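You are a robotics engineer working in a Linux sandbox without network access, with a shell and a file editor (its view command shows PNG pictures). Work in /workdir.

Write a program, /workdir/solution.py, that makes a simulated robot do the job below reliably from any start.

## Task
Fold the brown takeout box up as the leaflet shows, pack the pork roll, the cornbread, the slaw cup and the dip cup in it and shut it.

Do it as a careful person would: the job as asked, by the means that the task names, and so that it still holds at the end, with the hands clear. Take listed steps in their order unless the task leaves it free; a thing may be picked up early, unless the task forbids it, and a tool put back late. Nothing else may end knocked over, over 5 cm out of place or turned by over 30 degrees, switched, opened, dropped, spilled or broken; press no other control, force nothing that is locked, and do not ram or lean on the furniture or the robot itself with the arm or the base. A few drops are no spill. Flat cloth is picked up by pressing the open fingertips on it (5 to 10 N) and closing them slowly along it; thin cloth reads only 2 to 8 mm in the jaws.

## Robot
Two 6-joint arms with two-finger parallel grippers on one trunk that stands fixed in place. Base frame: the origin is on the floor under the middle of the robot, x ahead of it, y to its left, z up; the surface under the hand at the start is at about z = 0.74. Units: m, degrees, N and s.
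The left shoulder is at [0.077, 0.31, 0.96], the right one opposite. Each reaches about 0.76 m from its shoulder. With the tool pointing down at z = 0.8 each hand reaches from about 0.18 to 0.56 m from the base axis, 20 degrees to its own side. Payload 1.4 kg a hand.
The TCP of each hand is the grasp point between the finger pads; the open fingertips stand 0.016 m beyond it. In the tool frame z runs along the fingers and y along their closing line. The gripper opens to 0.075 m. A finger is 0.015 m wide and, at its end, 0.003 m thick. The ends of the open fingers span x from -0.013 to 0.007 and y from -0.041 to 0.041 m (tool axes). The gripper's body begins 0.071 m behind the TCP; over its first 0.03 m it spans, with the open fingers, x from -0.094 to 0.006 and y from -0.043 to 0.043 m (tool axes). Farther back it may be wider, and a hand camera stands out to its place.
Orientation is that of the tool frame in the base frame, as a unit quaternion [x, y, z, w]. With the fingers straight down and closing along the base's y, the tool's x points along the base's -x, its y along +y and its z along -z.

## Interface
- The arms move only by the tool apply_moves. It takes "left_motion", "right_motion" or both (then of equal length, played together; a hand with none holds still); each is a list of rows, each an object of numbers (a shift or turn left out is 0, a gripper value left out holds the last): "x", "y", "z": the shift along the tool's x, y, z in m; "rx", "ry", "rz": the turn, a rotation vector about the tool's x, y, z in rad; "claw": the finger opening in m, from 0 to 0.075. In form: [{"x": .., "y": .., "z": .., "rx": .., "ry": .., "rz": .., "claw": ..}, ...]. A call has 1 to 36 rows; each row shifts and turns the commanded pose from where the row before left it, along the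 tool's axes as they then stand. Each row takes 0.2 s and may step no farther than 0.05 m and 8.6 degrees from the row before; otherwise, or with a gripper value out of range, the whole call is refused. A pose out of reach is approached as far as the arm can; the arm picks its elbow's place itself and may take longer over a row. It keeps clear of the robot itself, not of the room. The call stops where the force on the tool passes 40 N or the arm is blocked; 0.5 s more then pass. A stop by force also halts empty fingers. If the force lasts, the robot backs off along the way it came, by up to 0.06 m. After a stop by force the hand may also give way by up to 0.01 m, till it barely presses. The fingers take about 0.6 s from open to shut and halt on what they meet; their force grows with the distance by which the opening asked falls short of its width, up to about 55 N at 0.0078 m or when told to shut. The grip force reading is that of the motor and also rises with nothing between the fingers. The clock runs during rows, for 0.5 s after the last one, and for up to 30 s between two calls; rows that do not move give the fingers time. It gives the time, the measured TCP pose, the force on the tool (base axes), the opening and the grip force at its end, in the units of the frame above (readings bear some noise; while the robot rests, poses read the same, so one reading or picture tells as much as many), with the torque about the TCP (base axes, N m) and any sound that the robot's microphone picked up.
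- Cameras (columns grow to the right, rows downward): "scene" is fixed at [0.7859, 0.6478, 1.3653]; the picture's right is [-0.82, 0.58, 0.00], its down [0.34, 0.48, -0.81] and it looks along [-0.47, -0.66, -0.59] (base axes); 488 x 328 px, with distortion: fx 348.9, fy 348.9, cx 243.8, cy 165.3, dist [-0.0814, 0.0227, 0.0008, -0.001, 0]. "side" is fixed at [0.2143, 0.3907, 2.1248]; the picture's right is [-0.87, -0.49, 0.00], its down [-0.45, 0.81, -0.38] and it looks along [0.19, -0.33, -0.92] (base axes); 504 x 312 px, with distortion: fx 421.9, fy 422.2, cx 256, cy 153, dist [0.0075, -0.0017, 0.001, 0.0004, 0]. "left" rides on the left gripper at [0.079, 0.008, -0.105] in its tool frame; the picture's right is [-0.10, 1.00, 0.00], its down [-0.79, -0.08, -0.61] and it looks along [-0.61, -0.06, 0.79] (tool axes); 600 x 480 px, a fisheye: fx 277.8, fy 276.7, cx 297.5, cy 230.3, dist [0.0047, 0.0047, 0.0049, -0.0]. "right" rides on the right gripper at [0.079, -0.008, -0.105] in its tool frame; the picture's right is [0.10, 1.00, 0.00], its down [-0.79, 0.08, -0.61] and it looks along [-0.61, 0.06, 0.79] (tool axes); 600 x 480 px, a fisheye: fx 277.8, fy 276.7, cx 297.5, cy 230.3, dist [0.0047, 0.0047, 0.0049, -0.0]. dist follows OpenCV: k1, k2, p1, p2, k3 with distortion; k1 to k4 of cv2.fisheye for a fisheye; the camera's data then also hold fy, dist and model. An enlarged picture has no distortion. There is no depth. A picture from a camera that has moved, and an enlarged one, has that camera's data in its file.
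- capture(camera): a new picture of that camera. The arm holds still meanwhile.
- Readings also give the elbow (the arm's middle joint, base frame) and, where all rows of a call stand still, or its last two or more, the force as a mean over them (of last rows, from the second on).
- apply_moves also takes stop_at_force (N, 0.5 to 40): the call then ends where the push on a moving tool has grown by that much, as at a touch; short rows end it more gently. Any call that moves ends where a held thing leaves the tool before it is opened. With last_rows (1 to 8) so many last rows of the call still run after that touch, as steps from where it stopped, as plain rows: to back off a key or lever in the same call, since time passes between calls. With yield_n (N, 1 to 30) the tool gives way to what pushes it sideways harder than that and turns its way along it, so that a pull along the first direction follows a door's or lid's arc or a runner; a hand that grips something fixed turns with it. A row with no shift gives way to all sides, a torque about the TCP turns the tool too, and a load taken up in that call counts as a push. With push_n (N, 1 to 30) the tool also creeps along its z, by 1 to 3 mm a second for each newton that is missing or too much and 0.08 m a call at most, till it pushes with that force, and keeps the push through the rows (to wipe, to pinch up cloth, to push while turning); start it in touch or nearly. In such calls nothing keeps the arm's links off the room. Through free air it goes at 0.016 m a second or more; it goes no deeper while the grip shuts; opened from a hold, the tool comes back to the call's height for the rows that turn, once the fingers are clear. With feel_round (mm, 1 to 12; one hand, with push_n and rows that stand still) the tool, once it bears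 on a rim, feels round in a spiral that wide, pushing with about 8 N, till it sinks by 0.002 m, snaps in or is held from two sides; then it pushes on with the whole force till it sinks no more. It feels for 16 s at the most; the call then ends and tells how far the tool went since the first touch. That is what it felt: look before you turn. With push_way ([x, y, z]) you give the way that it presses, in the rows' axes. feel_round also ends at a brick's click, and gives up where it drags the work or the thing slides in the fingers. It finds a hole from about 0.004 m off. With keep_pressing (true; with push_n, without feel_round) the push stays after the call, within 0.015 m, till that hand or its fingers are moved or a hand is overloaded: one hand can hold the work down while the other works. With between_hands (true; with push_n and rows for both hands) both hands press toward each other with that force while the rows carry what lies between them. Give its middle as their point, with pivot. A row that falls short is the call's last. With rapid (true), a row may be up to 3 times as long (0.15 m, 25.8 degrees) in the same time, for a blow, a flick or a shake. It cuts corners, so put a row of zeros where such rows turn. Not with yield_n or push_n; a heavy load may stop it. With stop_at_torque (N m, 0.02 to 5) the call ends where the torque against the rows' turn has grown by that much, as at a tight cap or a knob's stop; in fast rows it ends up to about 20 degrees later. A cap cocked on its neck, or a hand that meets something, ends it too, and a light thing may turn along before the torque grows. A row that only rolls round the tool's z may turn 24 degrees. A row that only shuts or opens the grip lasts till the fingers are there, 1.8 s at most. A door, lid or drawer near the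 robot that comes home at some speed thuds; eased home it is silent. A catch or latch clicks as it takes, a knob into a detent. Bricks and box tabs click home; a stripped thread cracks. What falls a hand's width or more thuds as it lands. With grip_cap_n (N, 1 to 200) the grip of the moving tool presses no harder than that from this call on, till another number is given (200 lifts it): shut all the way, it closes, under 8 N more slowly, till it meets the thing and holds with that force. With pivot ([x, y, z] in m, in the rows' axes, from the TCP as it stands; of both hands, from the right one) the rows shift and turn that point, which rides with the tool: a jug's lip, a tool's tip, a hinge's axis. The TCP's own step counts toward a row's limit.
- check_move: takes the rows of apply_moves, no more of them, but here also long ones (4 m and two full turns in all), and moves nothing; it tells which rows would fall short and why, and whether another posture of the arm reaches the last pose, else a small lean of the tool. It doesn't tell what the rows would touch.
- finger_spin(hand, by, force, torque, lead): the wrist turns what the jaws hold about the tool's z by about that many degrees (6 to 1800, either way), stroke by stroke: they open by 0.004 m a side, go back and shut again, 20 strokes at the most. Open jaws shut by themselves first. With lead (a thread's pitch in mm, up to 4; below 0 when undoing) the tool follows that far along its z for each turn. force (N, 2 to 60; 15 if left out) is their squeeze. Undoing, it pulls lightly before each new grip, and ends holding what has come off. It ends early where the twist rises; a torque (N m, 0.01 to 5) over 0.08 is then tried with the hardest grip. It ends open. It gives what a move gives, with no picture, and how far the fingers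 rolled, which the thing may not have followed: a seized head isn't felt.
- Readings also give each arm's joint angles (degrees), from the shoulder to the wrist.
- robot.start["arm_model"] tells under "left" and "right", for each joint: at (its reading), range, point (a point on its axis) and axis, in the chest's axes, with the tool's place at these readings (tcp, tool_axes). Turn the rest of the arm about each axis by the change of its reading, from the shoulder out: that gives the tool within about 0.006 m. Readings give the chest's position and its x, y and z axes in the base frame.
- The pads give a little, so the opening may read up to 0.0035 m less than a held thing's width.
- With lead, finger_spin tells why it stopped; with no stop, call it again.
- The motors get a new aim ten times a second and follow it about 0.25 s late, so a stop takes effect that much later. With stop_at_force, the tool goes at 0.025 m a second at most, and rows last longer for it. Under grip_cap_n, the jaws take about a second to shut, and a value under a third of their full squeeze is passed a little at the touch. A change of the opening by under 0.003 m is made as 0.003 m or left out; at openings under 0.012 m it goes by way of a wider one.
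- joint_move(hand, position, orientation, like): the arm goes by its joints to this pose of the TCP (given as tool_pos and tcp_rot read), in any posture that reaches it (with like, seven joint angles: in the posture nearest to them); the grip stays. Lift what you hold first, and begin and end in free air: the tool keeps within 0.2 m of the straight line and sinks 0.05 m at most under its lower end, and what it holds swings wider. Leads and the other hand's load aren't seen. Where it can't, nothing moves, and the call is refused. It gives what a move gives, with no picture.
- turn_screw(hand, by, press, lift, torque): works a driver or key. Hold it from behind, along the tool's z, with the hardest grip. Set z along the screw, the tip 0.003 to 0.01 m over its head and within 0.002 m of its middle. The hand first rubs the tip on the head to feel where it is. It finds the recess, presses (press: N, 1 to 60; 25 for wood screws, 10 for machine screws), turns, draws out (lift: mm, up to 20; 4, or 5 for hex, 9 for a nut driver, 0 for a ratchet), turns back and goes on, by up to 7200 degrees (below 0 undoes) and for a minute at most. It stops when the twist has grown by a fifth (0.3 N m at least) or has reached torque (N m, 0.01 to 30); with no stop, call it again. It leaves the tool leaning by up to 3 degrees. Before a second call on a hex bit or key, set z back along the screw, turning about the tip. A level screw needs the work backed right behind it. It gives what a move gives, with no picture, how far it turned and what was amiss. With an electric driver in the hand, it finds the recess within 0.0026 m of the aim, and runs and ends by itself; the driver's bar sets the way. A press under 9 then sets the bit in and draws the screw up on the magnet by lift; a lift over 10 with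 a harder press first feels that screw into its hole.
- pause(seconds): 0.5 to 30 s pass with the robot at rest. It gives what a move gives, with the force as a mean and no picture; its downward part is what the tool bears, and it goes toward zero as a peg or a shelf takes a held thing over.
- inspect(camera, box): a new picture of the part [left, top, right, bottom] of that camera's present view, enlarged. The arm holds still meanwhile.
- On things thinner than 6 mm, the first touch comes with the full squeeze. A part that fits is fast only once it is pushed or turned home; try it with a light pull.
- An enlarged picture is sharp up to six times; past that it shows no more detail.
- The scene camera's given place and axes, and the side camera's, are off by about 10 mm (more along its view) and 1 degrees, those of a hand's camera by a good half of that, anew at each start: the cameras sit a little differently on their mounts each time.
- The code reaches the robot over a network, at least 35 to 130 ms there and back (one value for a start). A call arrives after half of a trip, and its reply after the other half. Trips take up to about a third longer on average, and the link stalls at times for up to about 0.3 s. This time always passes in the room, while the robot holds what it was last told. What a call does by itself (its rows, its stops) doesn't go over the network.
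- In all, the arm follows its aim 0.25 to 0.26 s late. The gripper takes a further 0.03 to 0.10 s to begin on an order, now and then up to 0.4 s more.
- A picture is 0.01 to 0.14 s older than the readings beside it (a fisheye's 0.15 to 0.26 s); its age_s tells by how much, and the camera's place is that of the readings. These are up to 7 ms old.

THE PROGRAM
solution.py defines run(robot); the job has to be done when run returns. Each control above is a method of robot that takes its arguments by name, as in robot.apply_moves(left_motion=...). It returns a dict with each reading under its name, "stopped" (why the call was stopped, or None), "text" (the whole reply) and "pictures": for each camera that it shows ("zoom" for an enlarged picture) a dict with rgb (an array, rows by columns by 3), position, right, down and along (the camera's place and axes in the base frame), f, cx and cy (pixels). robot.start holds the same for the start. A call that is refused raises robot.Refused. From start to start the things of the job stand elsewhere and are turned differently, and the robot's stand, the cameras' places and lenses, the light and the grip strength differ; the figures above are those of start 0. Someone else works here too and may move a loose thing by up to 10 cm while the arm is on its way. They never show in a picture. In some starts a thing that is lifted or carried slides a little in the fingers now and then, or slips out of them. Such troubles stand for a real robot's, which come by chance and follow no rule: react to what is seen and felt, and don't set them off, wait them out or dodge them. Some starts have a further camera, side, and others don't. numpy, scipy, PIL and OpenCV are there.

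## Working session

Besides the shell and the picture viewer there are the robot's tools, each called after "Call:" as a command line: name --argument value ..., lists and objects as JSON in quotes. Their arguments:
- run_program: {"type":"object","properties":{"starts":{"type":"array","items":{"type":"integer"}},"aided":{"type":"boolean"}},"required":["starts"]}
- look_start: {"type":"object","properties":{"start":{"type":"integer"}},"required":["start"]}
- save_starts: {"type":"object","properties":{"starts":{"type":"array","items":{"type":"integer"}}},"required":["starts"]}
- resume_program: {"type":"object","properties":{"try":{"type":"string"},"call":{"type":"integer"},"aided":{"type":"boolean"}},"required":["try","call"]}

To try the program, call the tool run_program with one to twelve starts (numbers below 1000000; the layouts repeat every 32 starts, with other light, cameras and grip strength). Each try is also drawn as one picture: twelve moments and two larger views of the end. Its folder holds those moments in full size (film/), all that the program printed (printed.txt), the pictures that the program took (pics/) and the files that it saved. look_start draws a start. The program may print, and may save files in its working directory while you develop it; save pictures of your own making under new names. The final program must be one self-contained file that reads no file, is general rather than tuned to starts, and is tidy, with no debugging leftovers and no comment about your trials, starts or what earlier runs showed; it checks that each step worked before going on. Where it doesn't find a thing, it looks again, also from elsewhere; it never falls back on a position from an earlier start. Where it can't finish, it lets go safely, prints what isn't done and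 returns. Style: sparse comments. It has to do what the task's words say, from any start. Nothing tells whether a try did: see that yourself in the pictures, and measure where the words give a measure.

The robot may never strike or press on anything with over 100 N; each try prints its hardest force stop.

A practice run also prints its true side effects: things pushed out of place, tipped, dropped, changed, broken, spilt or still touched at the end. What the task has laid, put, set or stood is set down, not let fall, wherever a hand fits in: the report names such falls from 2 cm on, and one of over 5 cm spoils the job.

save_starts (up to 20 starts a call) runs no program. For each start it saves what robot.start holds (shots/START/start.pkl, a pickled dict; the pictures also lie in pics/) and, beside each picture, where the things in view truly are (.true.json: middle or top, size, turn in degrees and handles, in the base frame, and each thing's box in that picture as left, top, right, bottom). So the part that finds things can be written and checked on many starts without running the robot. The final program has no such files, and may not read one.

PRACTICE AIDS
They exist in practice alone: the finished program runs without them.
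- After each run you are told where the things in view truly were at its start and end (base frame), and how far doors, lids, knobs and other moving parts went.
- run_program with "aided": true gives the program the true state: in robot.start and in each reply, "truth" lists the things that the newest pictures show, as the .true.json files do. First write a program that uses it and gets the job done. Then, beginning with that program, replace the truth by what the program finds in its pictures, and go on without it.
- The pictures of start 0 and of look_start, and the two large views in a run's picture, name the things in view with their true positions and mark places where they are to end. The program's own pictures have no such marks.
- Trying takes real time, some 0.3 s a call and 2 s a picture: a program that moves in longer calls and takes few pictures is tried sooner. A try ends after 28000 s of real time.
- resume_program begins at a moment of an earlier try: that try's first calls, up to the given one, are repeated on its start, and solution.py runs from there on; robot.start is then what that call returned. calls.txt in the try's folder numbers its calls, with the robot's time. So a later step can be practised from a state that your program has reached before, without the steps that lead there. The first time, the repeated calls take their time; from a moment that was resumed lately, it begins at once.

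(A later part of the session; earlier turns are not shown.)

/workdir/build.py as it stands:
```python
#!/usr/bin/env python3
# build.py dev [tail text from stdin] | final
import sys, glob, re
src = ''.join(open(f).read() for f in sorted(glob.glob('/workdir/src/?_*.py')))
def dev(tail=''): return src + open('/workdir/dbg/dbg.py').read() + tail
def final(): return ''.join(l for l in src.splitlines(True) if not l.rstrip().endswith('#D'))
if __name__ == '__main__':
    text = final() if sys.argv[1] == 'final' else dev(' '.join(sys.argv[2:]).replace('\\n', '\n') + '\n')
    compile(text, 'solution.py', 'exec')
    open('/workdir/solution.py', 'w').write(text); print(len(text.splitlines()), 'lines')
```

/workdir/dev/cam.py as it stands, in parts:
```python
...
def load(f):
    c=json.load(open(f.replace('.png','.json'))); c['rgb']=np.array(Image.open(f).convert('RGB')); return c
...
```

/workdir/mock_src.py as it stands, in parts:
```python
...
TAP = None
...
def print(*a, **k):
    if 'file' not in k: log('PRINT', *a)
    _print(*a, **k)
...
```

```bash
cd /workdir && cat > x_full.txt <<'EOF'
TRIES = 4
TROUBLES = 10
HALT = lambda job, step: TAP.t > 1750
EOF
./build.py dev "$(cat x_full.txt)" && rm -rf src_097 && cp -r src src_097 && mkdir -p mk097 && cp mock.py mk097/ && python3 -c "
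import pickle
L=pickle.load(open('layouts.pkl','rb'))
for n in range(32):
    l=L[n]; print(n,(l['box']*[1000,1000,1]).round(), {k[:4]:(round(v[0]*1000),round(v[1]*1000)) for k,v in l['foods'].items()}, (l['leaflet'][:2]*1000).round())"
(nice -n 19 python3 mock.py 0 2 3 4 6 7 8 9 11 12 13 14 15 16 18 > mock_a.txt 2>&1 &) ; sleep 3; (nice -n 19 python3 mock.py 19 20 21 22 23 24 25 26 27 28 29 30 31 1 > mock_b.txt 2>&1 &) ; sleep 2
```

```text
2858 lines
0 [ 410. -202.  112.] {'pork': (568, 60), 'corn': (741, 90), 'slaw': (680, -28), 'dip ': (636, 201)} [ 636. -468.]
1 [ 268. -172.  127.] {'pork': (524, 201), 'corn': (621, 167), 'slaw': (650, 19), 'dip ': (468, 79)} [ 550. -375.]
2 [ 401. -177.  170.] {'pork': (318, 206), 'corn': (296, 55), 'slaw': (565, 136), 'dip ': (423, 180)} [ 708. -369.]
3 [ 313. -149.  138.] {'pork': (512, 174), 'corn': (569, 91), 'slaw': (705, 152), 'dip ': (590, -90)} [ 623. -392.]
4 [413. -94. 133.] {'pork': (644, 273), 'corn': (750, 199), 'slaw': (554, 190), 'dip ': (716, 113)} [ 574. -302.]
5 [ 409. -199.  143.] {'pork': (384, 271), 'corn': (324, 106), 'slaw': (645, 132), 'dip ': (460, 72)} [ 721. -267.]
6 [345. -98. 159.] {'pork': (667, 291), 'corn': (629, 144), 'slaw': (703, -32), 'dip ': (538, 196)} [ 537. -434.]
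7 [ 333. -182.  144.] {'pork': (688, -54), 'corn': (564, 89), 'slaw': (557, -166), 'dip ': (543, -3)} [ 629. -395.]
8 [ 376. -107.  140.] {'pork': (554, 200), 'corn': (616, 76), 'slaw': (704, 115), 'dip ': (702, -55)} [ 476. -405.]
9 [453.  86. 183.] {'pork': (354, 489), 'corn': (329, 351), 'slaw': (585, 473), 'dip ': (425, 362)} [732.  18.]
10 [ 312. -222.  150.] {'pork': (624, 74), 'corn': (643, -43), 'slaw': (523, -24), 'dip ': (430, 37)} [ 589. -347.]
11 [362. -73. 149.] {'pork': (545, 143), 'corn': (679, 88), 'slaw': (654, 297), 'dip ': (584, 16)} [ 558. -396.]
12 [ 282. -103.  141.] {'pork': (557, 206), 'corn': (578, 48), 'slaw': (700, 55), 'dip ': (404, 147)} [ 599. -317.]
13 [ 376. -185.  163.] {'pork': (382, 208), 'corn': (304, 86), 'slaw': (593, 108), 'dip ': (645, 248)} [ 727. -167.]
14 [ 326. -118.  150.] {'pork': (506, 180), 'corn': (655, 159), 'slaw': (649, -2), 'dip ': (394, 135)} [ 540. -350.]
15 [ 313. -215.  128.] {'pork': (583, 151), 'corn': (450, 67), 'slaw': (541, -20), 'dip ': (675, -34)} [ 517. -424.]
16 [457.  37. 131.] {'pork': (736, 22), 'corn': (736, 209), 'slaw': (679, 360), 'dip ': (606, 253)} [ 600. -278.]
17 [ 417. -210.  176.] {'pork': (495, 37), 'corn': (349, 72), 'slaw': (577, 185), 'dip ': (459, 211)} [ 763. -218.]
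18 [ 416. -213.  182.] {'pork': (631, 139), 'corn': (341, 59), 'slaw': (482, 120), 'dip ': (361, 197)} [ 846. -119.]
19 [ 449. -294. -158.] {'pork': (374, 8), 'corn': (566, 90), 'slaw': (511, 172), 'dip ': (400, 174)} [ 779. -201.]
20 [389. -97. 131.] {'pork': (635, 245), 'corn': (725, 134), 'slaw': (548, 189), 'dip ': (613, 135)} [ 694. -295.]
21 [ 427. -227.  159.] {'pork': (470, 246), 'corn': (472, 67), 'slaw': (568, 140), 'dip ': (581, -6)} [ 818. -205.]
22 [ 288. -124.  122.] {'pork': (521, 128), 'corn': (391, 133), 'slaw': (650, -92), 'dip ': (562, 8)} [ 402. -484.]
23 [ 344. -235.  169.] {'pork': (429, 133), 'corn': (531, 64), 'slaw': (299, 57), 'dip ': (503, 249)} [ 699. -366.]
24 [ 305. -121.  120.] {'pork': (488, 110), 'corn': (675, 75), 'slaw': (648, -64), 'dip ': (353, 119)} [ 432. -429.]
25 [ 350. -150.  135.] {'pork': (588, 29), 'corn': (704, -9), 'slaw': (469, 94), 'dip ': (674, 139)} [ 551. -443.]
26 [ 453. -264. -176.] {'pork': (556, 166), 'corn': (453, 97), 'slaw': (411, 4), 'dip ': (408, 227)} [ 726. -281.]
27 [ 360. -136.  123.] {'pork': (470, 95), 'corn': (616, 26), 'slaw': (511, 197), 'dip ': (381, 77)} [ 540. -446.]
28 [ 271. -159.  137.] {'pork': (482, 102), 'corn': (602, 153), 'slaw': (664, -28), 'dip ': (589, -117)} [ 480. -433.]
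29 [ 278. -225.  143.] {'pork': (606, 102), 'corn': (416, 64), 'slaw': (509, -23), 'dip ': (586, -107)} [ 475. -496.]
30 [ 473. -167.  155.] {'pork': (501, 198), 'corn': (383, 78), 'slaw': (608, 94), 'dip ': (374, 161)} [ 862. -298.]
31 [326. -87. 155.] {'pork': (704, 256), 'corn': (644, 49), 'slaw': (508, 218), 'dip ': (414, 163)} [ 601. -336.]
```

Call:
run_program --starts '[2,8,11,14,18,22,23,24,26,27,30,4]' --aided true

```text
start 2: the program ran to its end; ended at 1604 s after 1097 calls; force stops 0; side effects: none; picture: runs/097_start2/film.png
truly, at the start (base frame, m): brown takeout box middle [0.401, -0.172, 0.741], turned 170.0 degrees; pork roll middle [0.318, 0.206, 0.759], turned -44.0 degrees; brown takeout box inside top [0.4, -0.173, 0.743], turned 170.0 degrees; cornbread middle [0.296, 0.055, 0.757], turned -118.0 degrees; slaw cup middle [0.565, 0.136, 0.76], turned 70.0 degrees; dip cup middle [0.423, 0.18, 0.756], turned 178.0 degrees; brown takeout box right side middle [0.274, -0.15, 0.741], turned to 0.0 degrees (shut 90.0, open 0.0); brown takeout box right front ear middle [0.294, -0.034, 0.741], turned to -0.0 degrees (shut 90.0, open 0.0); brown takeout box front wall middle [0.421, -0.055, 0.741], turned to -0.0 degrees (shut 90.0, open 0.0); brown takeout box right back ear middle [0.254, -0.266, 0.741], turned to 0.0 degrees (shut 90.0, open 0.0); brown takeout box wall top middle [0.426, -0.026, 0.741], turned to -0.0 degrees (shut 90.0, open 0.0); brown takeout box inner wall middle [0.431, 0.003, 0.741], turned to -0.0 degrees (shut 90.0, open 0.0); brown takeout box back wall middle [0.381, -0.288, 0.741], turned to -0.0 degrees (shut 90.0, open 0.0); brown takeout box left side middle [0.527, -0.193, 0.741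], turned to 0.0 degrees (shut 90.0, open 0.0); brown takeout box left front ear middle [0.547, -0.077, 0.741], turned to -0.0 degrees (shut 90.0, open 0.0); brown takeout box right lid wing middle [0.245, -0.383, 0.741], turned to 0.0 degrees (shut 90.0, open 0.0)
truly, at the end (base frame, m): brown takeout box middle [0.435, 0.095, 0.741], turned 179.0 degrees; pork roll middle [0.43, 0.039, 0.762], turned -3.0 degrees; cornbread middle [0.479, 0.123, 0.769], turned -91.0 degrees; slaw cup middle [0.372, 0.127, 0.763], turned 113.0 degrees; dip cup middle [0.432, 0.127, 0.759], turned 162.0 degrees; brown takeout box wall top middle [0.436, 0.184, 0.795], turned to 81.8 degrees (shut 90.0, open 0.0); brown takeout box back wall middle [0.434, 0.003, 0.768], turned to 87.5 degrees (shut 90.0, open 0.0); brown takeout box right back ear middle [0.362, 0.008, 0.768], turned to 89.5 degrees (shut 90.0, open 0.0); brown takeout box front wall middle [0.436, 0.187, 0.768], turned to 89.5 degrees (shut 90.0, open 0.0); brown takeout box lid flap middle [0.436, 0.176, 0.776], turned to 88.3 degrees (shut 90.0, open 0.0); brown takeout box inner wall middle [0.436, 0.18, 0.769], turned to 97.4 degrees (shut 90.0, open 0.0); brown takeout box right front ear middle [0.364, 0.185, 0.768], turned to 89.6 degrees (shut 90.0, open 0.0); brown takeout box left back ear middle [0.507, 0.006, 0.768], turned to 89.4 degrees (shut 90.0, open 0.0); brown takeout box left front ear middle [0.508, 0.183, 0.768], turned to 89.6 degrees (shut 90.0, open 0.0); brown takeout box lid middle [0.435, 0.088, 0.796], turned to 91.3 degrees (shut 90.0, open 0.0); brown takeout box right lid wing middle [0.339, 0.093, 0.776], turned to 91.7 degrees (shut 90.0, open 0.0)
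truly, parts that move: brown takeout box right side turns from 90 (shut) to 0 (open) degrees: 0 at the start, 0 to 157.8 on the way, 89.8 at the end; brown takeout box right front ear turns from 90 (shut) to 0 (open) degrees: -0 at the start, -66.5 to 159.5 on the way, 89.6 at the end; brown takeout box front wall turns from 90 (shut) to 0 (open) degrees: -0 at the start, -0.8 to 90.5 on the way, 89.5 at the end; brown takeout box right back ear turns from 90 (shut) to 0 (open) degrees: 0 at the start, -66.4 to 155.1 on the way, 89.5 at the end; brown takeout box wall top turns from 90 (shut) to 0 (open) degrees: -0 at the start, -0 to 98.2 on the way, 81.8 at the end; brown takeout box inner wall turns from 90 (shut) to 0 (open) degrees: -0 at the start, -0.4 to 110.2 on the way, 97.4 at the end; brown takeout box back wall turns from 90 (shut) to 0 (open) degrees: -0 at the start, -0.4 to 90.5 on the way, 87.5 at the end; brown takeout box left side turns from 90 (shut) to 0 (open) degrees: 0 at the start, 0 to 148.4 on the way, 89.4 at the end
Trouble at the step "pack": the left arm was held up (stopped in row 10 (left hand): the held thing left the tool; the commanded pose is now the measured one)

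start 8: the program ran to its end; ended at 1381 s after 937 calls; force stops 0; side effects: none; picture: runs/097_start8/film.png
truly, at the start (base frame, m): brown takeout box middle [0.379, -0.104, 0.741], turned 140.0 degrees; pork roll middle [0.554, 0.2, 0.759], turned 70.0 degrees; brown takeout box inside top [0.378, -0.105, 0.743], turned 140.0 degrees; cornbread middle [0.616, 0.076, 0.757], turned 133.0 degrees; slaw cup middle [0.704, 0.115, 0.76], turned 89.0 degrees; dip cup middle [0.702, -0.055, 0.756], turned 85.0 degrees; leaflet middle [0.475, -0.405, 0.873], turned -131.0 degrees; brown takeout box left lid wing middle [0.32, -0.36, 0.741], turned to 0.0 degrees (shut 90.0, open 0.0); brown takeout box lid flap middle [0.162, -0.366, 0.741], turned to 0.0 degrees (shut 90.0, open 0.0); brown takeout box lid middle [0.232, -0.282, 0.741], turned to 0.0 degrees (shut 90.0, open 0.0); brown takeout box left back ear middle [0.403, -0.276, 0.741], turned to 0.0 degrees (shut 90.0, open 0.0); brown takeout box back wall middle [0.304, -0.195, 0.741], turned to -0.0 degrees (shut 90.0, open 0.0); brown takeout box right lid wing middle [0.139, -0.21, 0.741], turned to 0.0 degrees (shut 90.0, open 0.0); brown takeout box left side middle [0.478, -0.186, 0.741], turned to 0.0 degrees (shut 90.0, open 0.0); brown takeout box right back ear middle [0.205, -0.113, 0.741], turned to 0.0 degrees (shut 90.0, open 0.0)
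truly, at the end (base frame, m): brown takeout box middle [0.374, 0.007, 0.741], turned 136.0 degrees; pork roll middle [0.541, 0.237, 0.759], turned 160.0 degrees; brown takeout box inside top [0.373, 0.005, 0.743], turned 136.0 degrees; cornbread middle [0.586, 0.324, 0.757], turned 132.0 degrees; slaw cup middle [0.704, 0.115, 0.76], turned 89.0 degrees; dip cup middle [0.702, -0.055, 0.756], turned 85.0 degrees; brown takeout box left back ear middle [0.367, -0.11, 0.771], turned to 88.3 degrees (shut 90.0, open 0.0); brown takeout box left lid wing middle [0.297, -0.244, 0.742], turned to 0.3 degrees (shut 90.0, open 0.0); brown takeout box back wall middle [0.292, -0.079, 0.742], turned to 0.0 degrees (shut 90.0, open 0.0); brown takeout box inner wall middle [0.462, 0.098, 0.819], turned to 9.8 degrees (shut 90.0, open 0.0); brown takeout box left side middle [0.45, -0.065, 0.768], turned to 84.3 degrees (shut 90.0, open 0.0); brown takeout box right front ear middle [0.381, 0.119, 0.769], turned to 93.9 degrees (shut 90.0, open 0.0); brown takeout box lid middle [0.214, -0.16, 0.742], turned to -0.0 degrees (shut 90.0, open 0.0); brown takeout box wall top middle [0.458, 0.094, 0.79], turned to 9.8 degrees (shut 90.0, open 0.0); brown takeout box right side middle [0.301, 0.077, 0.768], turned to 88.7 degrees (shut 90.0, open 0.0); brown takeout box right back ear middle [0.258, -0.009, 0.769], turned to 83.4 degrees (shut 90.0, open 0.0)
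truly, parts that move: brown takeout box left lid wing turns from 90 (shut) to 0 (open) degrees: 0 at the start, 0 to 0.3 on the way, 0.3 at the end; brown takeout box lid flap turns from 90 (shut) to 0 (open) degrees: 0 at the start, 0 to 0 on the way, 0 at the end; brown takeout box lid turns from 90 (shut) to 0 (open) degrees: 0 at the start, -0.3 to 0.1 on the way, -0 at the end; brown takeout box left back ear turns from 90 (shut) to 0 (open) degrees: 0 at the start, -43 to 158.5 on the way, 88.3 at the end; brown takeout box back wall turns from 90 (shut) to 0 (open) degrees: -0 at the start, -1.5 to 6.3 on the way, 0 at the end; brown takeout box right lid wing turns from 90 (shut) to 0 (open) degrees: 0 at the start, 0 to 0.1 on the way, 0.1 at the end; brown takeout box left side turns from 90 (shut) to 0 (open) degrees: 0 at the start, 0 to 151 on the way, 84.3 at the end; brown takeout box right back ear turns from 90 (shut) to 0 (open) degrees: 0 at the start, -72.8 to 156.4 on the way, 83.4 at the end
Stopped: the step "top" does not succeed. Not done: top, pack, far wing, near wing, flap, back, shut.

start 11: the program ran to its end; ended at 1280 s after 923 calls; force stops 2, the hardest at 40 N; side effects: none; picture: runs/097_start11/film.png
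truly, at the start (base frame, m): brown takeout box middle [0.361, -0.073, 0.741], turned 149.0 degrees; pork roll middle [0.545, 0.143, 0.759], turned 61.0 degrees; brown takeout box inside top [0.36, -0.074, 0.743], turned 149.0 degrees; cornbread middle [0.679, 0.088, 0.757], turned -158.0 degrees; slaw cup middle [0.654, 0.297, 0.76], turned -58.0 degrees; dip cup middle [0.584, 0.016, 0.756], turned 61.0 degrees; brown takeout box right front ear middle [0.312, 0.094, 0.741], turned to -0.0 degrees (shut 90.0, open 0.0); brown takeout box inner wall middle [0.452, 0.079, 0.741], turned to -0.0 degrees (shut 90.0, open 0.0); brown takeout box back wall middle [0.301, -0.175, 0.741], turned to -0.0 degrees (shut 90.0, open 0.0); brown takeout box wall top middle [0.437, 0.054, 0.741], turned to -0.0 degrees (shut 90.0, open 0.0); brown takeout box front wall middle [0.422, 0.029, 0.741], turned to -0.0 degrees (shut 90.0, open 0.0); brown takeout box right back ear middle [0.191, -0.108, 0.741], turned to 0.0 degrees (shut 90.0, open 0.0); brown takeout box right side middle [0.251, -0.007, 0.741], turned to 0.0 degrees (shut 90.0, open 0.0); brown takeout box left back ear middle [0.411, -0.24, 0.741], turned to 0.0 degrees (shut 90.0, open 0.0); brown takeout box left side middle [0.471, -0.139, 0.741], turned to 0.0 degrees (shut 90.0, open 0.0); brown takeout box lid middle [0.243, -0.272, 0.741], turned to 0.0 degrees (shut 90.0, open 0.0)
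truly, at the end (base frame, m): brown takeout box middle [0.384, -0.03, 0.741], turned 151.0 degrees; pork roll middle [0.685, 0.189, 0.759], turned 151.0 degrees; brown takeout box inside top [0.383, -0.032, 0.743], turned 151.0 degrees; cornbread middle [0.582, 0.275, 0.757], turned -157.0 degrees; slaw cup middle [0.654, 0.297, 0.76], turned -58.0 degrees; dip cup middle [0.681, 0.385, 0.756], turned 106.0 degrees; brown takeout box left lid wing middle [0.375, -0.293, 0.742], turned to 0.1 degrees (shut 90.0, open 0.0); brown takeout box lid middle [0.273, -0.233, 0.742], turned to -0.0 degrees (shut 90.0, open 0.0); brown takeout box left back ear middle [0.407, -0.144, 0.771], turned to 88.0 degrees (shut 90.0, open 0.0); brown takeout box back wall middle [0.327, -0.134, 0.742], turned to 0.0 degrees (shut 90.0, open 0.0); brown takeout box lid flap middle [0.221, -0.328, 0.742], turned to 0.1 degrees (shut 90.0, open 0.0); brown takeout box right back ear middle [0.274, -0.072, 0.772], turned to 87.9 degrees (shut 90.0, open 0.0); brown takeout box right lid wing middle [0.168, -0.18, 0.742], turned to 0.1 degrees (shut 90.0, open 0.0); leaflet middle [0.553, -0.398, 0.873], turned -146.0 degrees; brown takeout box left side middle [0.475, -0.08, 0.768], turned to 84.8 degrees (shut 90.0, open 0.0); brown takeout box right front ear middle [0.359, 0.084, 0.772], turned to 89.3 degrees (shut 90.0, open 0.0)
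truly, parts that move: brown takeout box right front ear turns from 90 (shut) to 0 (open) degrees: -0 at the start, -65.7 to 160.3 on the way, 89.3 at the end; brown takeout box inner wall turns from 90 (shut) to 0 (open) degrees: -0 at the start, -0.1 to 17.7 on the way, 5.8 at the end; brown takeout box back wall turns from 90 (shut) to 0 (open) degrees: -0 at the start, -0.9 to 0.8 on the way, 0 at the end; brown takeout box wall top turns from 90 (shut) to 0 (open) degrees: -0 at the start, -0 to 25.2 on the way, 10.5 at the end; brown takeout box front wall turns from 90 (shut) to 0 (open) degrees: -0 at the start, -0.7 to 86.1 on the way, 44 at the end; brown takeout box right back ear turns from 90 (shut) to 0 (open) degrees: 0 at the start, -65.7 to 158.1 on the way, 87.9 at the end; brown takeout box right side turns from 90 (shut) to 0 (open) degrees: 0 at the start, 0 to 157.3 on the way, 82.1 at the end; brown takeout box left back ear turns from 90 (shut) to 0 (open) degrees: 0 at the start, -73.6 to 158.2 on the way, 88 at the end
Trouble at the step "near": the right arm was held up (stopped in row 2 (right hand): the held thing left the tool; the commanded pose is now the measured one)
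Trouble at the step "near": the right arm was held up (stopped in row 2 (right hand): the held thing left the tool; the commanded pose is now the measured one)
Trouble at the step "near": the fingers have slipped over the edge of the near panel
Trouble at the step "near": there is no room for the pork roll
Trouble at the step "far": the right arm was held up (stopped in row 2 (right hand): the force on the tool passed its limit at 40 N (the readings are from after the stop); the commanded pose is now the measured one)
Trouble at the step "near front ear": the left arm was held up (stopped in row 2 (left hand): the force on the tool passed its limit at 40 N (the readings are from after the stop); the commanded pose is now the measured one)
Trouble at the step "top": something is in the way of the right hand
Trouble at the step "top": something is in the way of the right hand
Trouble at the step "top": something is in the way of the right hand
Trouble at the step "top": something is in the way of the right hand
Stopped: the step "top" does not succeed. Not done: top, pack, far wing, near wing, flap, back, shut.

start 14: the program ran to its end; ended at 1260 s after 869 calls; force stops 1, the hardest at 41 N; side effects: none; picture: runs/097_start14/film.png
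truly, at the start (base frame, m): brown takeout box middle [0.322, -0.121, 0.741], turned 150.0 degrees; pork roll middle [0.506, 0.18, 0.759], turned 174.0 degrees; brown takeout box inside top [0.321, -0.123, 0.743], turned 150.0 degrees; cornbread middle [0.655, 0.159, 0.757], turned -180.0 degrees; slaw cup middle [0.649, -0.002, 0.76], turned -102.0 degrees; dip cup middle [0.394, 0.135, 0.756], turned -49.0 degrees; brown takeout box back wall middle [0.263, -0.224, 0.741], turned to -0.0 degrees (shut 90.0, open 0.0); brown takeout box right side middle [0.211, -0.057, 0.741], turned to 0.0 degrees (shut 90.0, open 0.0); brown takeout box front wall middle [0.381, -0.019, 0.741], turned to -0.0 degrees (shut 90.0, open 0.0); brown takeout box left side middle [0.433, -0.186, 0.741], turned to 0.0 degrees (shut 90.0, open 0.0); brown takeout box inner wall middle [0.411, 0.032, 0.741], turned to -0.0 degrees (shut 90.0, open 0.0); brown takeout box right front ear middle [0.27, 0.044, 0.741], turned to -0.0 degrees (shut 90.0, open 0.0); brown takeout box right back ear middle [0.152, -0.159, 0.741], turned to 0.0 degrees (shut 90.0, open 0.0); brown takeout box wall top middle [0.396, 0.007, 0.741], turned to -0.0 degrees (shut 90.0, open 0.0); brown takeout box left back ear middle [0.374, -0.287, 0.741], turned to 0.0 degrees (shut 90.0, open 0.0); brown takeout box left front ear middle [0.492, -0.084, 0.741], turned to -0.0 degrees (shut 90.0, open 0.0)
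truly, at the end (base frame, m): brown takeout box middle [0.396, 0.005, 0.741], turned 144.0 degrees; pork roll middle [0.676, 0.252, 0.759], turned 175.0 degrees; brown takeout box inside top [0.395, 0.004, 0.743], turned 144.0 degrees; cornbread middle [0.655, 0.159, 0.757], turned -180.0 degrees; slaw cup middle [0.6, 0.356, 0.76], turned -71.0 degrees; dip cup middle [0.549, 0.282, 0.756], turned -19.0 degrees; brown takeout box left back ear middle [0.404, -0.109, 0.769], turned to 90.3 degrees (shut 90.0, open 0.0); brown takeout box left lid wing middle [0.355, -0.254, 0.742], turned to 0.2 degrees (shut 90.0, open 0.0); brown takeout box left side middle [0.479, -0.055, 0.768], turned to 88.1 degrees (shut 90.0, open 0.0); brown takeout box back wall middle [0.327, -0.091, 0.741], turned to 0.0 degrees (shut 90.0, open 0.0); leaflet middle [0.534, -0.354, 0.873], turned -139.0 degrees; brown takeout box lid middle [0.261, -0.183, 0.741], turned to -0.0 degrees (shut 90.0, open 0.0); brown takeout box right back ear middle [0.283, -0.027, 0.769], turned to 82.1 degrees (shut 90.0, open 0.0); brown takeout box inner wall middle [0.475, 0.114, 0.814], turned to 11.4 degrees (shut 90.0, open 0.0); brown takeout box right front ear middle [0.389, 0.12, 0.769], turned to 88.2 degrees (shut 90.0, open 0.0); brown takeout box left front ear middle [0.508, 0.035, 0.769], turned to 88.2 degrees (shut 90.0, open 0.0)
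truly, parts that move: brown takeout box back wall turns from 90 (shut) to 0 (open) degrees: -0 at the start, -0.6 to 1.5 on the way, 0 at the end; brown takeout box right side turns from 90 (shut) to 0 (open) degrees: 0 at the start, 0 to 159.5 on the way, 88.8 at the end; brown takeout box front wall turns from 90 (shut) to 0 (open) degrees: -0 at the start, -6.6 to 90.5 on the way, 51.5 at the end; brown takeout box left side turns from 90 (shut) to 0 (open) degrees: 0 at the start, 0 to 158.7 on the way, 88.1 at the end; brown takeout box inner wall turns from 90 (shut) to 0 (open) degrees: -0 at the start, -0 to 26.8 on the way, 11.4 at the end; brown takeout box right front ear turns from 90 (shut) to 0 (open) degrees: -0 at the start, -72.9 to 155.8 on the way, 88.2 at the end; brown takeout box right back ear turns from 90 (shut) to 0 (open) degrees: 0 at the start, -72.8 to 148.1 on the way, 82.1 at the end; brown takeout box wall top turns from 90 (shut) to 0 (open) degrees: -0 at the start, -0.1 to 29.9 on the way, 12.7 at the end
Trouble at the step "top": the inner panel is stuck
Trouble at the step "top": the left arm was held up (stopped in row 2 (left hand): the force on the tool passed its limit at 41 N (the readings are from after the stop); the commanded pose is now the measured one)
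Trouble at the step "top": the inner panel is stuck
Trouble at the step "top": something is in the way of the left hand
Trouble at the step "top": something is in the way of the left hand
Trouble at the step "top": something is in the way of the left hand
Trouble at the step "top": something is in the way of the left hand
Trouble at the step "top": something is in the way of the left hand
Trouble at the step "top": something is in the way of the left hand
Trouble at the step "top": something is in the way of the left hand
Stopped: the step "top" does not succeed. Not done: top, pack, far wing, near wing, flap, back, shut.

start 18: the program ran to its end; ended at 1605 s after 1060 calls; force stops 0; side effects: none; picture: runs/097_start18/film.png
truly, at the start (base frame, m): brown takeout box middle [0.409, -0.213, 0.741], turned -179.0 degrees; pork roll middle [0.631, 0.139, 0.759], turned -82.0 degrees; brown takeout box inside top [0.409, -0.215, 0.743], turned -179.0 degrees; cornbread middle [0.341, 0.059, 0.757], turned -69.0 degrees; slaw cup middle [0.482, 0.12, 0.76], turned -22.0 degrees; dip cup middle [0.361, 0.197, 0.756], turned 143.0 degrees; brown takeout box right front ear middle [0.278, -0.099, 0.741], turned to -0.0 degrees (shut 90.0, open 0.0); brown takeout box right side middle [0.281, -0.216, 0.741], turned to 0.0 degrees (shut 90.0, open 0.0); brown takeout box front wall middle [0.406, -0.095, 0.741], turned to -0.0 degrees (shut 90.0, open 0.0); brown takeout box wall top middle [0.405, -0.065, 0.741], turned to -0.0 degrees (shut 90.0, open 0.0); brown takeout box inner wall middle [0.404, -0.036, 0.741], turned to -0.0 degrees (shut 90.0, open 0.0); brown takeout box right back ear middle [0.284, -0.334, 0.741], turned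 to 0.0 degrees (shut 90.0, open 0.0); brown takeout box left front ear middle [0.534, -0.092, 0.741], turned to -0.0 degrees (shut 90.0, open 0.0); brown takeout box back wall middle [0.412, -0.331, 0.741], turned to -0.0 degrees (shut 90.0, open 0.0); brown takeout box left side middle [0.537, -0.21, 0.741], turned to 0.0 degrees (shut 90.0, open 0.0); brown takeout box left back ear middle [0.54, -0.327, 0.741], turned to 0.0 degrees (shut 90.0, open 0.0)
truly, at the end (base frame, m): brown takeout box middle [0.439, -0.097, 0.741], turned 174.0 degrees; pork roll middle [0.631, 0.139, 0.759], turned -82.0 degrees; brown takeout box inside top [0.439, -0.099, 0.743], turned 174.0 degrees; cornbread middle [0.333, 0.103, 0.757], turned -69.0 degrees; slaw cup middle [0.482, 0.12, 0.76], turned -22.0 degrees; dip cup middle [0.361, 0.197, 0.756], turned 143.0 degrees; brown takeout box inner wall middle [0.454, 0.027, 0.819], turned to 6.9 degrees (shut 90.0, open 0.0); brown takeout box wall top middle [0.453, 0.022, 0.79], turned to 14.1 degrees (shut 90.0, open 0.0); brown takeout box right back ear middle [0.357, -0.176, 0.769], turned to 91.3 degrees (shut 90.0, open 0.0); brown takeout box right front ear middle [0.377, -0.001, 0.769], turned to 89.8 degrees (shut 90.0, open 0.0); brown takeout box left back ear middle [0.503, -0.194, 0.77], turned to 88.0 degrees (shut 90.0, open 0.0); brown takeout box back wall middle [0.426, -0.214, 0.742], turned to 0.0 degrees (shut 90.0, open 0.0); brown takeout box front wall middle [0.451, 0.008, 0.764], turned to 59.2 degrees (shut 90.0, open 0.0); brown takeout box lid middle [0.413, -0.327, 0.742], turned to -0.0 degrees (shut 90.0, open 0.0); brown takeout box right lid wing middle [0.296, -0.317, 0.742], turned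 to 0.2 degrees (shut 90.0, open 0.0); brown takeout box left front ear middle [0.523, -0.017, 0.77], turned to 88.5 degrees (shut 90.0, open 0.0)
truly, parts that move: brown takeout box right front ear turns from 90 (shut) to 0 (open) degrees: -0 at the start, -49 to 159.1 on the way, 89.8 at the end; brown takeout box right side turns from 90 (shut) to 0 (open) degrees: 0 at the start, 0 to 152.4 on the way, 88.1 at the end; brown takeout box front wall turns from 90 (shut) to 0 (open) degrees: -0 at the start, -0.4 to 111 on the way, 59.2 at the end; brown takeout box wall top turns from 90 (shut) to 0 (open) degrees: -0 at the start, -0.1 to 33.8 on the way, 14.1 at the end; brown takeout box inner wall turns from 90 (shut) to 0 (open) degrees: -0 at the start, -0.5 to 20.4 on the way, 6.9 at the end; brown takeout box right back ear turns from 90 (shut) to 0 (open) degrees: 0 at the start, -48.9 to 164.5 on the way, 91.3 at the end; brown takeout box left front ear turns from 90 (shut) to 0 (open) degrees: -0 at the start, -53.9 to 156.5 on the way, 88.5 at the end; brown takeout box back wall turns from 90 (shut) to 0 (open) degrees: -0 at the start, -0.2 to 2.1 on the way, 0 at the end
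Stopped: the step "top" does not succeed. Not done: top, pack, far wing, near wing, flap, back, shut.

start 22: the program ran to its end; ended at 1828 s after 1166 calls; force stops 0; side effects: none; picture: runs/097_start22/film.png
truly, at the start (base frame, m): brown takeout box middle [0.3, -0.13, 0.741], turned 123.0 degrees; pork roll middle [0.521, 0.128, 0.759], turned 18.0 degrees; brown takeout box inside top [0.299, -0.131, 0.743], turned 123.0 degrees; cornbread middle [0.391, 0.133, 0.757], turned 38.0 degrees; slaw cup middle [0.65, -0.092, 0.76], turned -46.0 degrees; dip cup middle [0.562, 0.008, 0.756], turned -15.0 degrees; brown takeout box right front ear middle [0.33, 0.042, 0.741], turned to -0.0 degrees (shut 90.0, open 0.0); brown takeout box back wall middle [0.2, -0.194, 0.741], turned to -0.0 degrees (shut 90.0, open 0.0); brown takeout box left side middle [0.369, -0.238, 0.741], turned to 0.0 degrees (shut 90.0, open 0.0); brown takeout box left back ear middle [0.27, -0.301, 0.741], turned to 0.0 degrees (shut 90.0, open 0.0); brown takeout box right side middle [0.231, -0.022, 0.741], turned to 0.0 degrees (shut 90.0, open 0.0); brown takeout box front wall middle [0.4, -0.066, 0.741], turned to -0.0 degrees (shut 90.0, open 0.0); brown takeout box left front ear middle [0.468, -0.174, 0.741], turned to -0.0 degrees (shut 90.0, open 0.0); brown takeout box wall top middle [0.425, -0.05, 0.741], turned to -0.0 degrees (shut 90.0, open 0.0); brown takeout box right back ear middle [0.132, -0.085, 0.741], turned to 0.0 degrees (shut 90.0, open 0.0); brown takeout box inner wall middle [0.449, -0.034, 0.741], turned to -0.0 degrees (shut 90.0, open 0.0)
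truly, at the end (base frame, m): brown takeout box middle [0.448, 0.072, 0.741], turned 150.0 degrees; pork roll middle [0.421, 0.022, 0.762], turned -31.0 degrees; brown takeout box inside top [0.448, 0.07, 0.743], turned 150.0 degrees; cornbread middle [0.416, 0.126, 0.76], turned -30.0 degrees; slaw cup middle [0.511, 0.068, 0.763], turned -17.0 degrees; dip cup middle [0.461, 0.099, 0.759], turned -16.0 degrees; brown takeout box left lid wing middle [0.42, -0.169, 0.803], turned to 92.4 degrees (shut 90.0, open 0.0); brown takeout box lid middle [0.335, -0.123, 0.783], turned to -1.5 degrees (shut 90.0, open 0.0); brown takeout box lid flap middle [0.291, -0.199, 0.829], turned to 61.6 degrees (shut 90.0, open 0.0); brown takeout box left back ear middle [0.466, -0.043, 0.768], turned to 85.5 degrees (shut 90.0, open 0.0); brown takeout box right front ear middle [0.43, 0.184, 0.768], turned to 89.6 degrees (shut 90.0, open 0.0); brown takeout box back wall middle [0.39, -0.03, 0.75], turned to 18.0 degrees (shut 90.0, open 0.0); brown takeout box right side middle [0.36, 0.123, 0.768], turned to 89.7 degrees (shut 90.0, open 0.0); brown takeout box right lid wing middle [0.254, -0.073, 0.803], turned to 93.1 degrees (shut 90.0, open 0.0); brown takeout box wall top middle [0.493, 0.148, 0.795], turned to 81.6 degrees (shut 90.0, open 0.0); brown takeout box right back ear middle [0.341, 0.03, 0.768], turned to 86.9 degrees (shut 90.0, open 0.0)
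truly, parts that move: brown takeout box right front ear turns from 90 (shut) to 0 (open) degrees: -0 at the start, -70.4 to 154.4 on the way, 89.6 at the end; brown takeout box back wall turns from 90 (shut) to 0 (open) degrees: -0 at the start, -0.7 to 52.9 on the way, 18 at the end; brown takeout box left side turns from 90 (shut) to 0 (open) degrees: 0 at the start, 0 to 153.8 on the way, 89.1 at the end; brown takeout box left back ear turns from 90 (shut) to 0 (open) degrees: 0 at the start, -52.6 to 152 on the way, 85.5 at the end; brown takeout box right side turns from 90 (shut) to 0 (open) degrees: 0 at the start, 0 to 159.1 on the way, 89.7 at the end; brown takeout box front wall turns from 90 (shut) to 0 (open) degrees: -0 at the start, -0.2 to 90.5 on the way, 89.5 at the end; brown takeout box left front ear turns from 90 (shut) to 0 (open) degrees: -0 at the start, -52.7 to 154 on the way, 89.6 at the end; brown takeout box wall top turns from 90 (shut) to 0 (open) degrees: -0 at the start, -0.2 to 97.7 on the way, 81.6 at the end
Trouble at the step "shut": the box has moved
Trouble at the step "shut": the box has moved
Trouble at the step "shut": there is no place for the step "shut"
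Trouble at the step "shut": there is no place for the step "shut"
Trouble at the step "shut": there is no place for the step "shut"
Trouble at the step "shut": there is no place for the step "shut"
Trouble at the step "shut": there is no place for the step "shut"
Trouble at the step "shut": there is no place for the step "shut"
Trouble at the step "shut": there is no place for the step "shut"
Trouble at the step "shut": there is no place for the step "shut"
Stopped: the step "shut" does not succeed. Not done: shut.

start 23: the program ran to its end; ended at 927 s after 505 calls; force stops 0; side effects: none; picture: runs/097_start23/film.png
truly, at the start (base frame, m): brown takeout box middle [0.346, -0.231, 0.741], turned 169.0 degrees; pork roll middle [0.429, 0.133, 0.759], turned -82.0 degrees; brown takeout box inside top [0.345, -0.232, 0.743], turned 169.0 degrees; cornbread middle [0.531, 0.064, 0.757], turned -72.0 degrees; slaw cup middle [0.299, 0.057, 0.76], turned -82.0 degrees; dip cup middle [0.503, 0.249, 0.756], turned -61.0 degrees; brown takeout box front wall middle [0.369, -0.115, 0.741], turned to -0.0 degrees (shut 90.0, open 0.0); brown takeout box wall top middle [0.375, -0.086, 0.741], turned to -0.0 degrees (shut 90.0, open 0.0); brown takeout box right front ear middle [0.243, -0.09, 0.741], turned to -0.0 degrees (shut 90.0, open 0.0); brown takeout box inner wall middle [0.38, -0.057, 0.741], turned to -0.0 degrees (shut 90.0, open 0.0); brown takeout box right side middle [0.22, -0.206, 0.741], turned to 0.0 degrees (shut 90.0, open 0.0); brown takeout box left front ear middle [0.494, -0.141, 0.741], turned to -0.0 degrees (shut 90.0, open 0.0); brown takeout box left side middle [0.471, -0.256, 0.741], turned to 0.0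 degrees (shut 90.0, open 0.0); brown takeout box back wall middle [0.322, -0.347, 0.741], turned to -0.0 degrees (shut 90.0, open 0.0); brown takeout box right back ear middle [0.197, -0.321, 0.741], turned to 0.0 degrees (shut 90.0, open 0.0); brown takeout box left back ear middle [0.448, -0.371, 0.741], turned to 0.0 degrees (shut 90.0, open 0.0)
truly, at the end (base frame, m): brown takeout box middle [0.311, -0.151, 0.741], turned 174.0 degrees; pork roll middle [0.38, 0.299, 0.759], turned -38.0 degrees; brown takeout box inside top [0.311, -0.153, 0.743], turned 174.0 degrees; cornbread middle [0.609, 0.227, 0.757], turned -73.0 degrees; slaw cup middle [0.274, 0.24, 0.76], turned -52.0 degrees; dip cup middle [0.503, 0.249, 0.756], turned -61.0 degrees; brown takeout box inner wall middle [0.328, 0.026, 0.742], turned to 0.0 degrees (shut 90.0, open 0.0); brown takeout box wall top middle [0.325, -0.004, 0.741], turned to 0.0 degrees (shut 90.0, open 0.0); brown takeout box front wall middle [0.323, -0.033, 0.741], turned to -0.0 degrees (shut 90.0, open 0.0); brown takeout box right front ear middle [0.205, -0.027, 0.767], turned to -31.9 degrees (shut 90.0, open 0.0); brown takeout box left front ear middle [0.45, -0.047, 0.742], turned to 0.2 degrees (shut 90.0, open 0.0); brown takeout box right back ear middle [0.183, -0.252, 0.767], turned to -32.1 degrees (shut 90.0, open 0.0); brown takeout box back wall middle [0.3, -0.269, 0.742], turned to 0.0 degrees (shut 90.0, open 0.0); brown takeout box right side middle [0.209, -0.141, 0.768], turned to 87.7 degrees (shut 90.0, open 0.0); brown takeout box lid middle [0.289, -0.381, 0.742], turned to -0.0 degrees (shut 90.0, open 0.0); brown takeout box left side middle [0.439, -0.164, 0.742], turned to 0.3 degrees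 (shut 90.0, open 0.0)
truly, parts that move: brown takeout box front wall turns from 90 (shut) to 0 (open) degrees: -0 at the start, -0 to 0.6 on the way, -0 at the end; brown takeout box wall top turns from 90 (shut) to 0 (open) degrees: -0 at the start, -0 to -0 on the way, 0 at the end; brown takeout box right front ear turns from 90 (shut) to 0 (open) degrees: -0 at the start, -68.8 to 0.2 on the way, -31.9 at the end; brown takeout box inner wall turns from 90 (shut) to 0 (open) degrees: -0 at the start, -0 to -0 on the way, 0 at the end; brown takeout box right side turns from 90 (shut) to 0 (open) degrees: 0 at the start, 0 to 158.3 on the way, 87.7 at the end; brown takeout box left front ear turns from 90 (shut) to 0 (open) degrees: -0 at the start, -0 to 0.3 on the way, 0.2 at the end; brown takeout box left side turns from 90 (shut) to 0 (open) degrees: 0 at the start, 0 to 0.4 on the way, 0.3 at the end; brown takeout box back wall turns from 90 (shut) to 0 (open) degrees: -0 at the start, -0 to 0.3 on the way, 0 at the end
Trouble at the step "far": the hands can't move the box
Trouble at the step "far": the hands can't move the box
Trouble at the step "far": the hands can't move the box
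Trouble at the step "far": the hands can't move the box
Trouble at the step "far": the hands can't move the box
Trouble at the step "far": the hands can't move the box
Trouble at the step "far": the hands can't move the box
Trouble at the step "far": the hands can't move the box
Trouble at the step "far": the hands can't move the box
Trouble at the step "far": the hands can't move the box
Stopped: the step "far" does not succeed. Not done: far, far front ear, near front ear, far back ear, near back ear, inner, top, pack, far wing, near wing, flap, back, shut.

start 24: the program ran to its end; ended at 58 s after 39 calls; force stops 0; side effects: none; picture: runs/097_start24/film.png
truly, at the start (base frame, m): brown takeout box middle [0.304, -0.125, 0.741], turned 120.0 degrees; pork roll middle [0.488, 0.11, 0.759], turned -55.0 degrees; brown takeout box inside top [0.303, -0.126, 0.743], turned 120.0 degrees; cornbread middle [0.675, 0.075, 0.757], turned 71.0 degrees; slaw cup middle [0.648, -0.064, 0.76], turned 118.0 degrees; dip cup middle [0.353, 0.119, 0.756], turned 168.0 degrees; brown takeout box left side middle [0.369, -0.235, 0.741], turned to 0.0 degrees (shut 90.0, open 0.0); brown takeout box right front ear middle [0.341, 0.045, 0.741], turned to -0.0 degrees (shut 90.0, open 0.0); brown takeout box left front ear middle [0.471, -0.176, 0.741], turned to -0.0 degrees (shut 90.0, open 0.0); brown takeout box left back ear middle [0.268, -0.295, 0.741], turned to 0.0 degrees (shut 90.0, open 0.0); brown takeout box front wall middle [0.407, -0.065, 0.741], turned to -0.0 degrees (shut 90.0, open 0.0); brown takeout box back wall middle [0.202, -0.184, 0.741], turned to -0.0 degrees (shut 90.0, open 0.0); brown takeout box wall top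 middle [0.432, -0.05, 0.741], turned to -0.0 degrees (shut 90.0, open 0.0); leaflet middle [0.431, -0.433, 0.873], turned -142.0 degrees; brown takeout box inner wall middle [0.458, -0.035, 0.741], turned to -0.0 degrees (shut 90.0, open 0.0); brown takeout box right side middle [0.24, -0.014, 0.741], turned to 0.0 degrees (shut 90.0, open 0.0)
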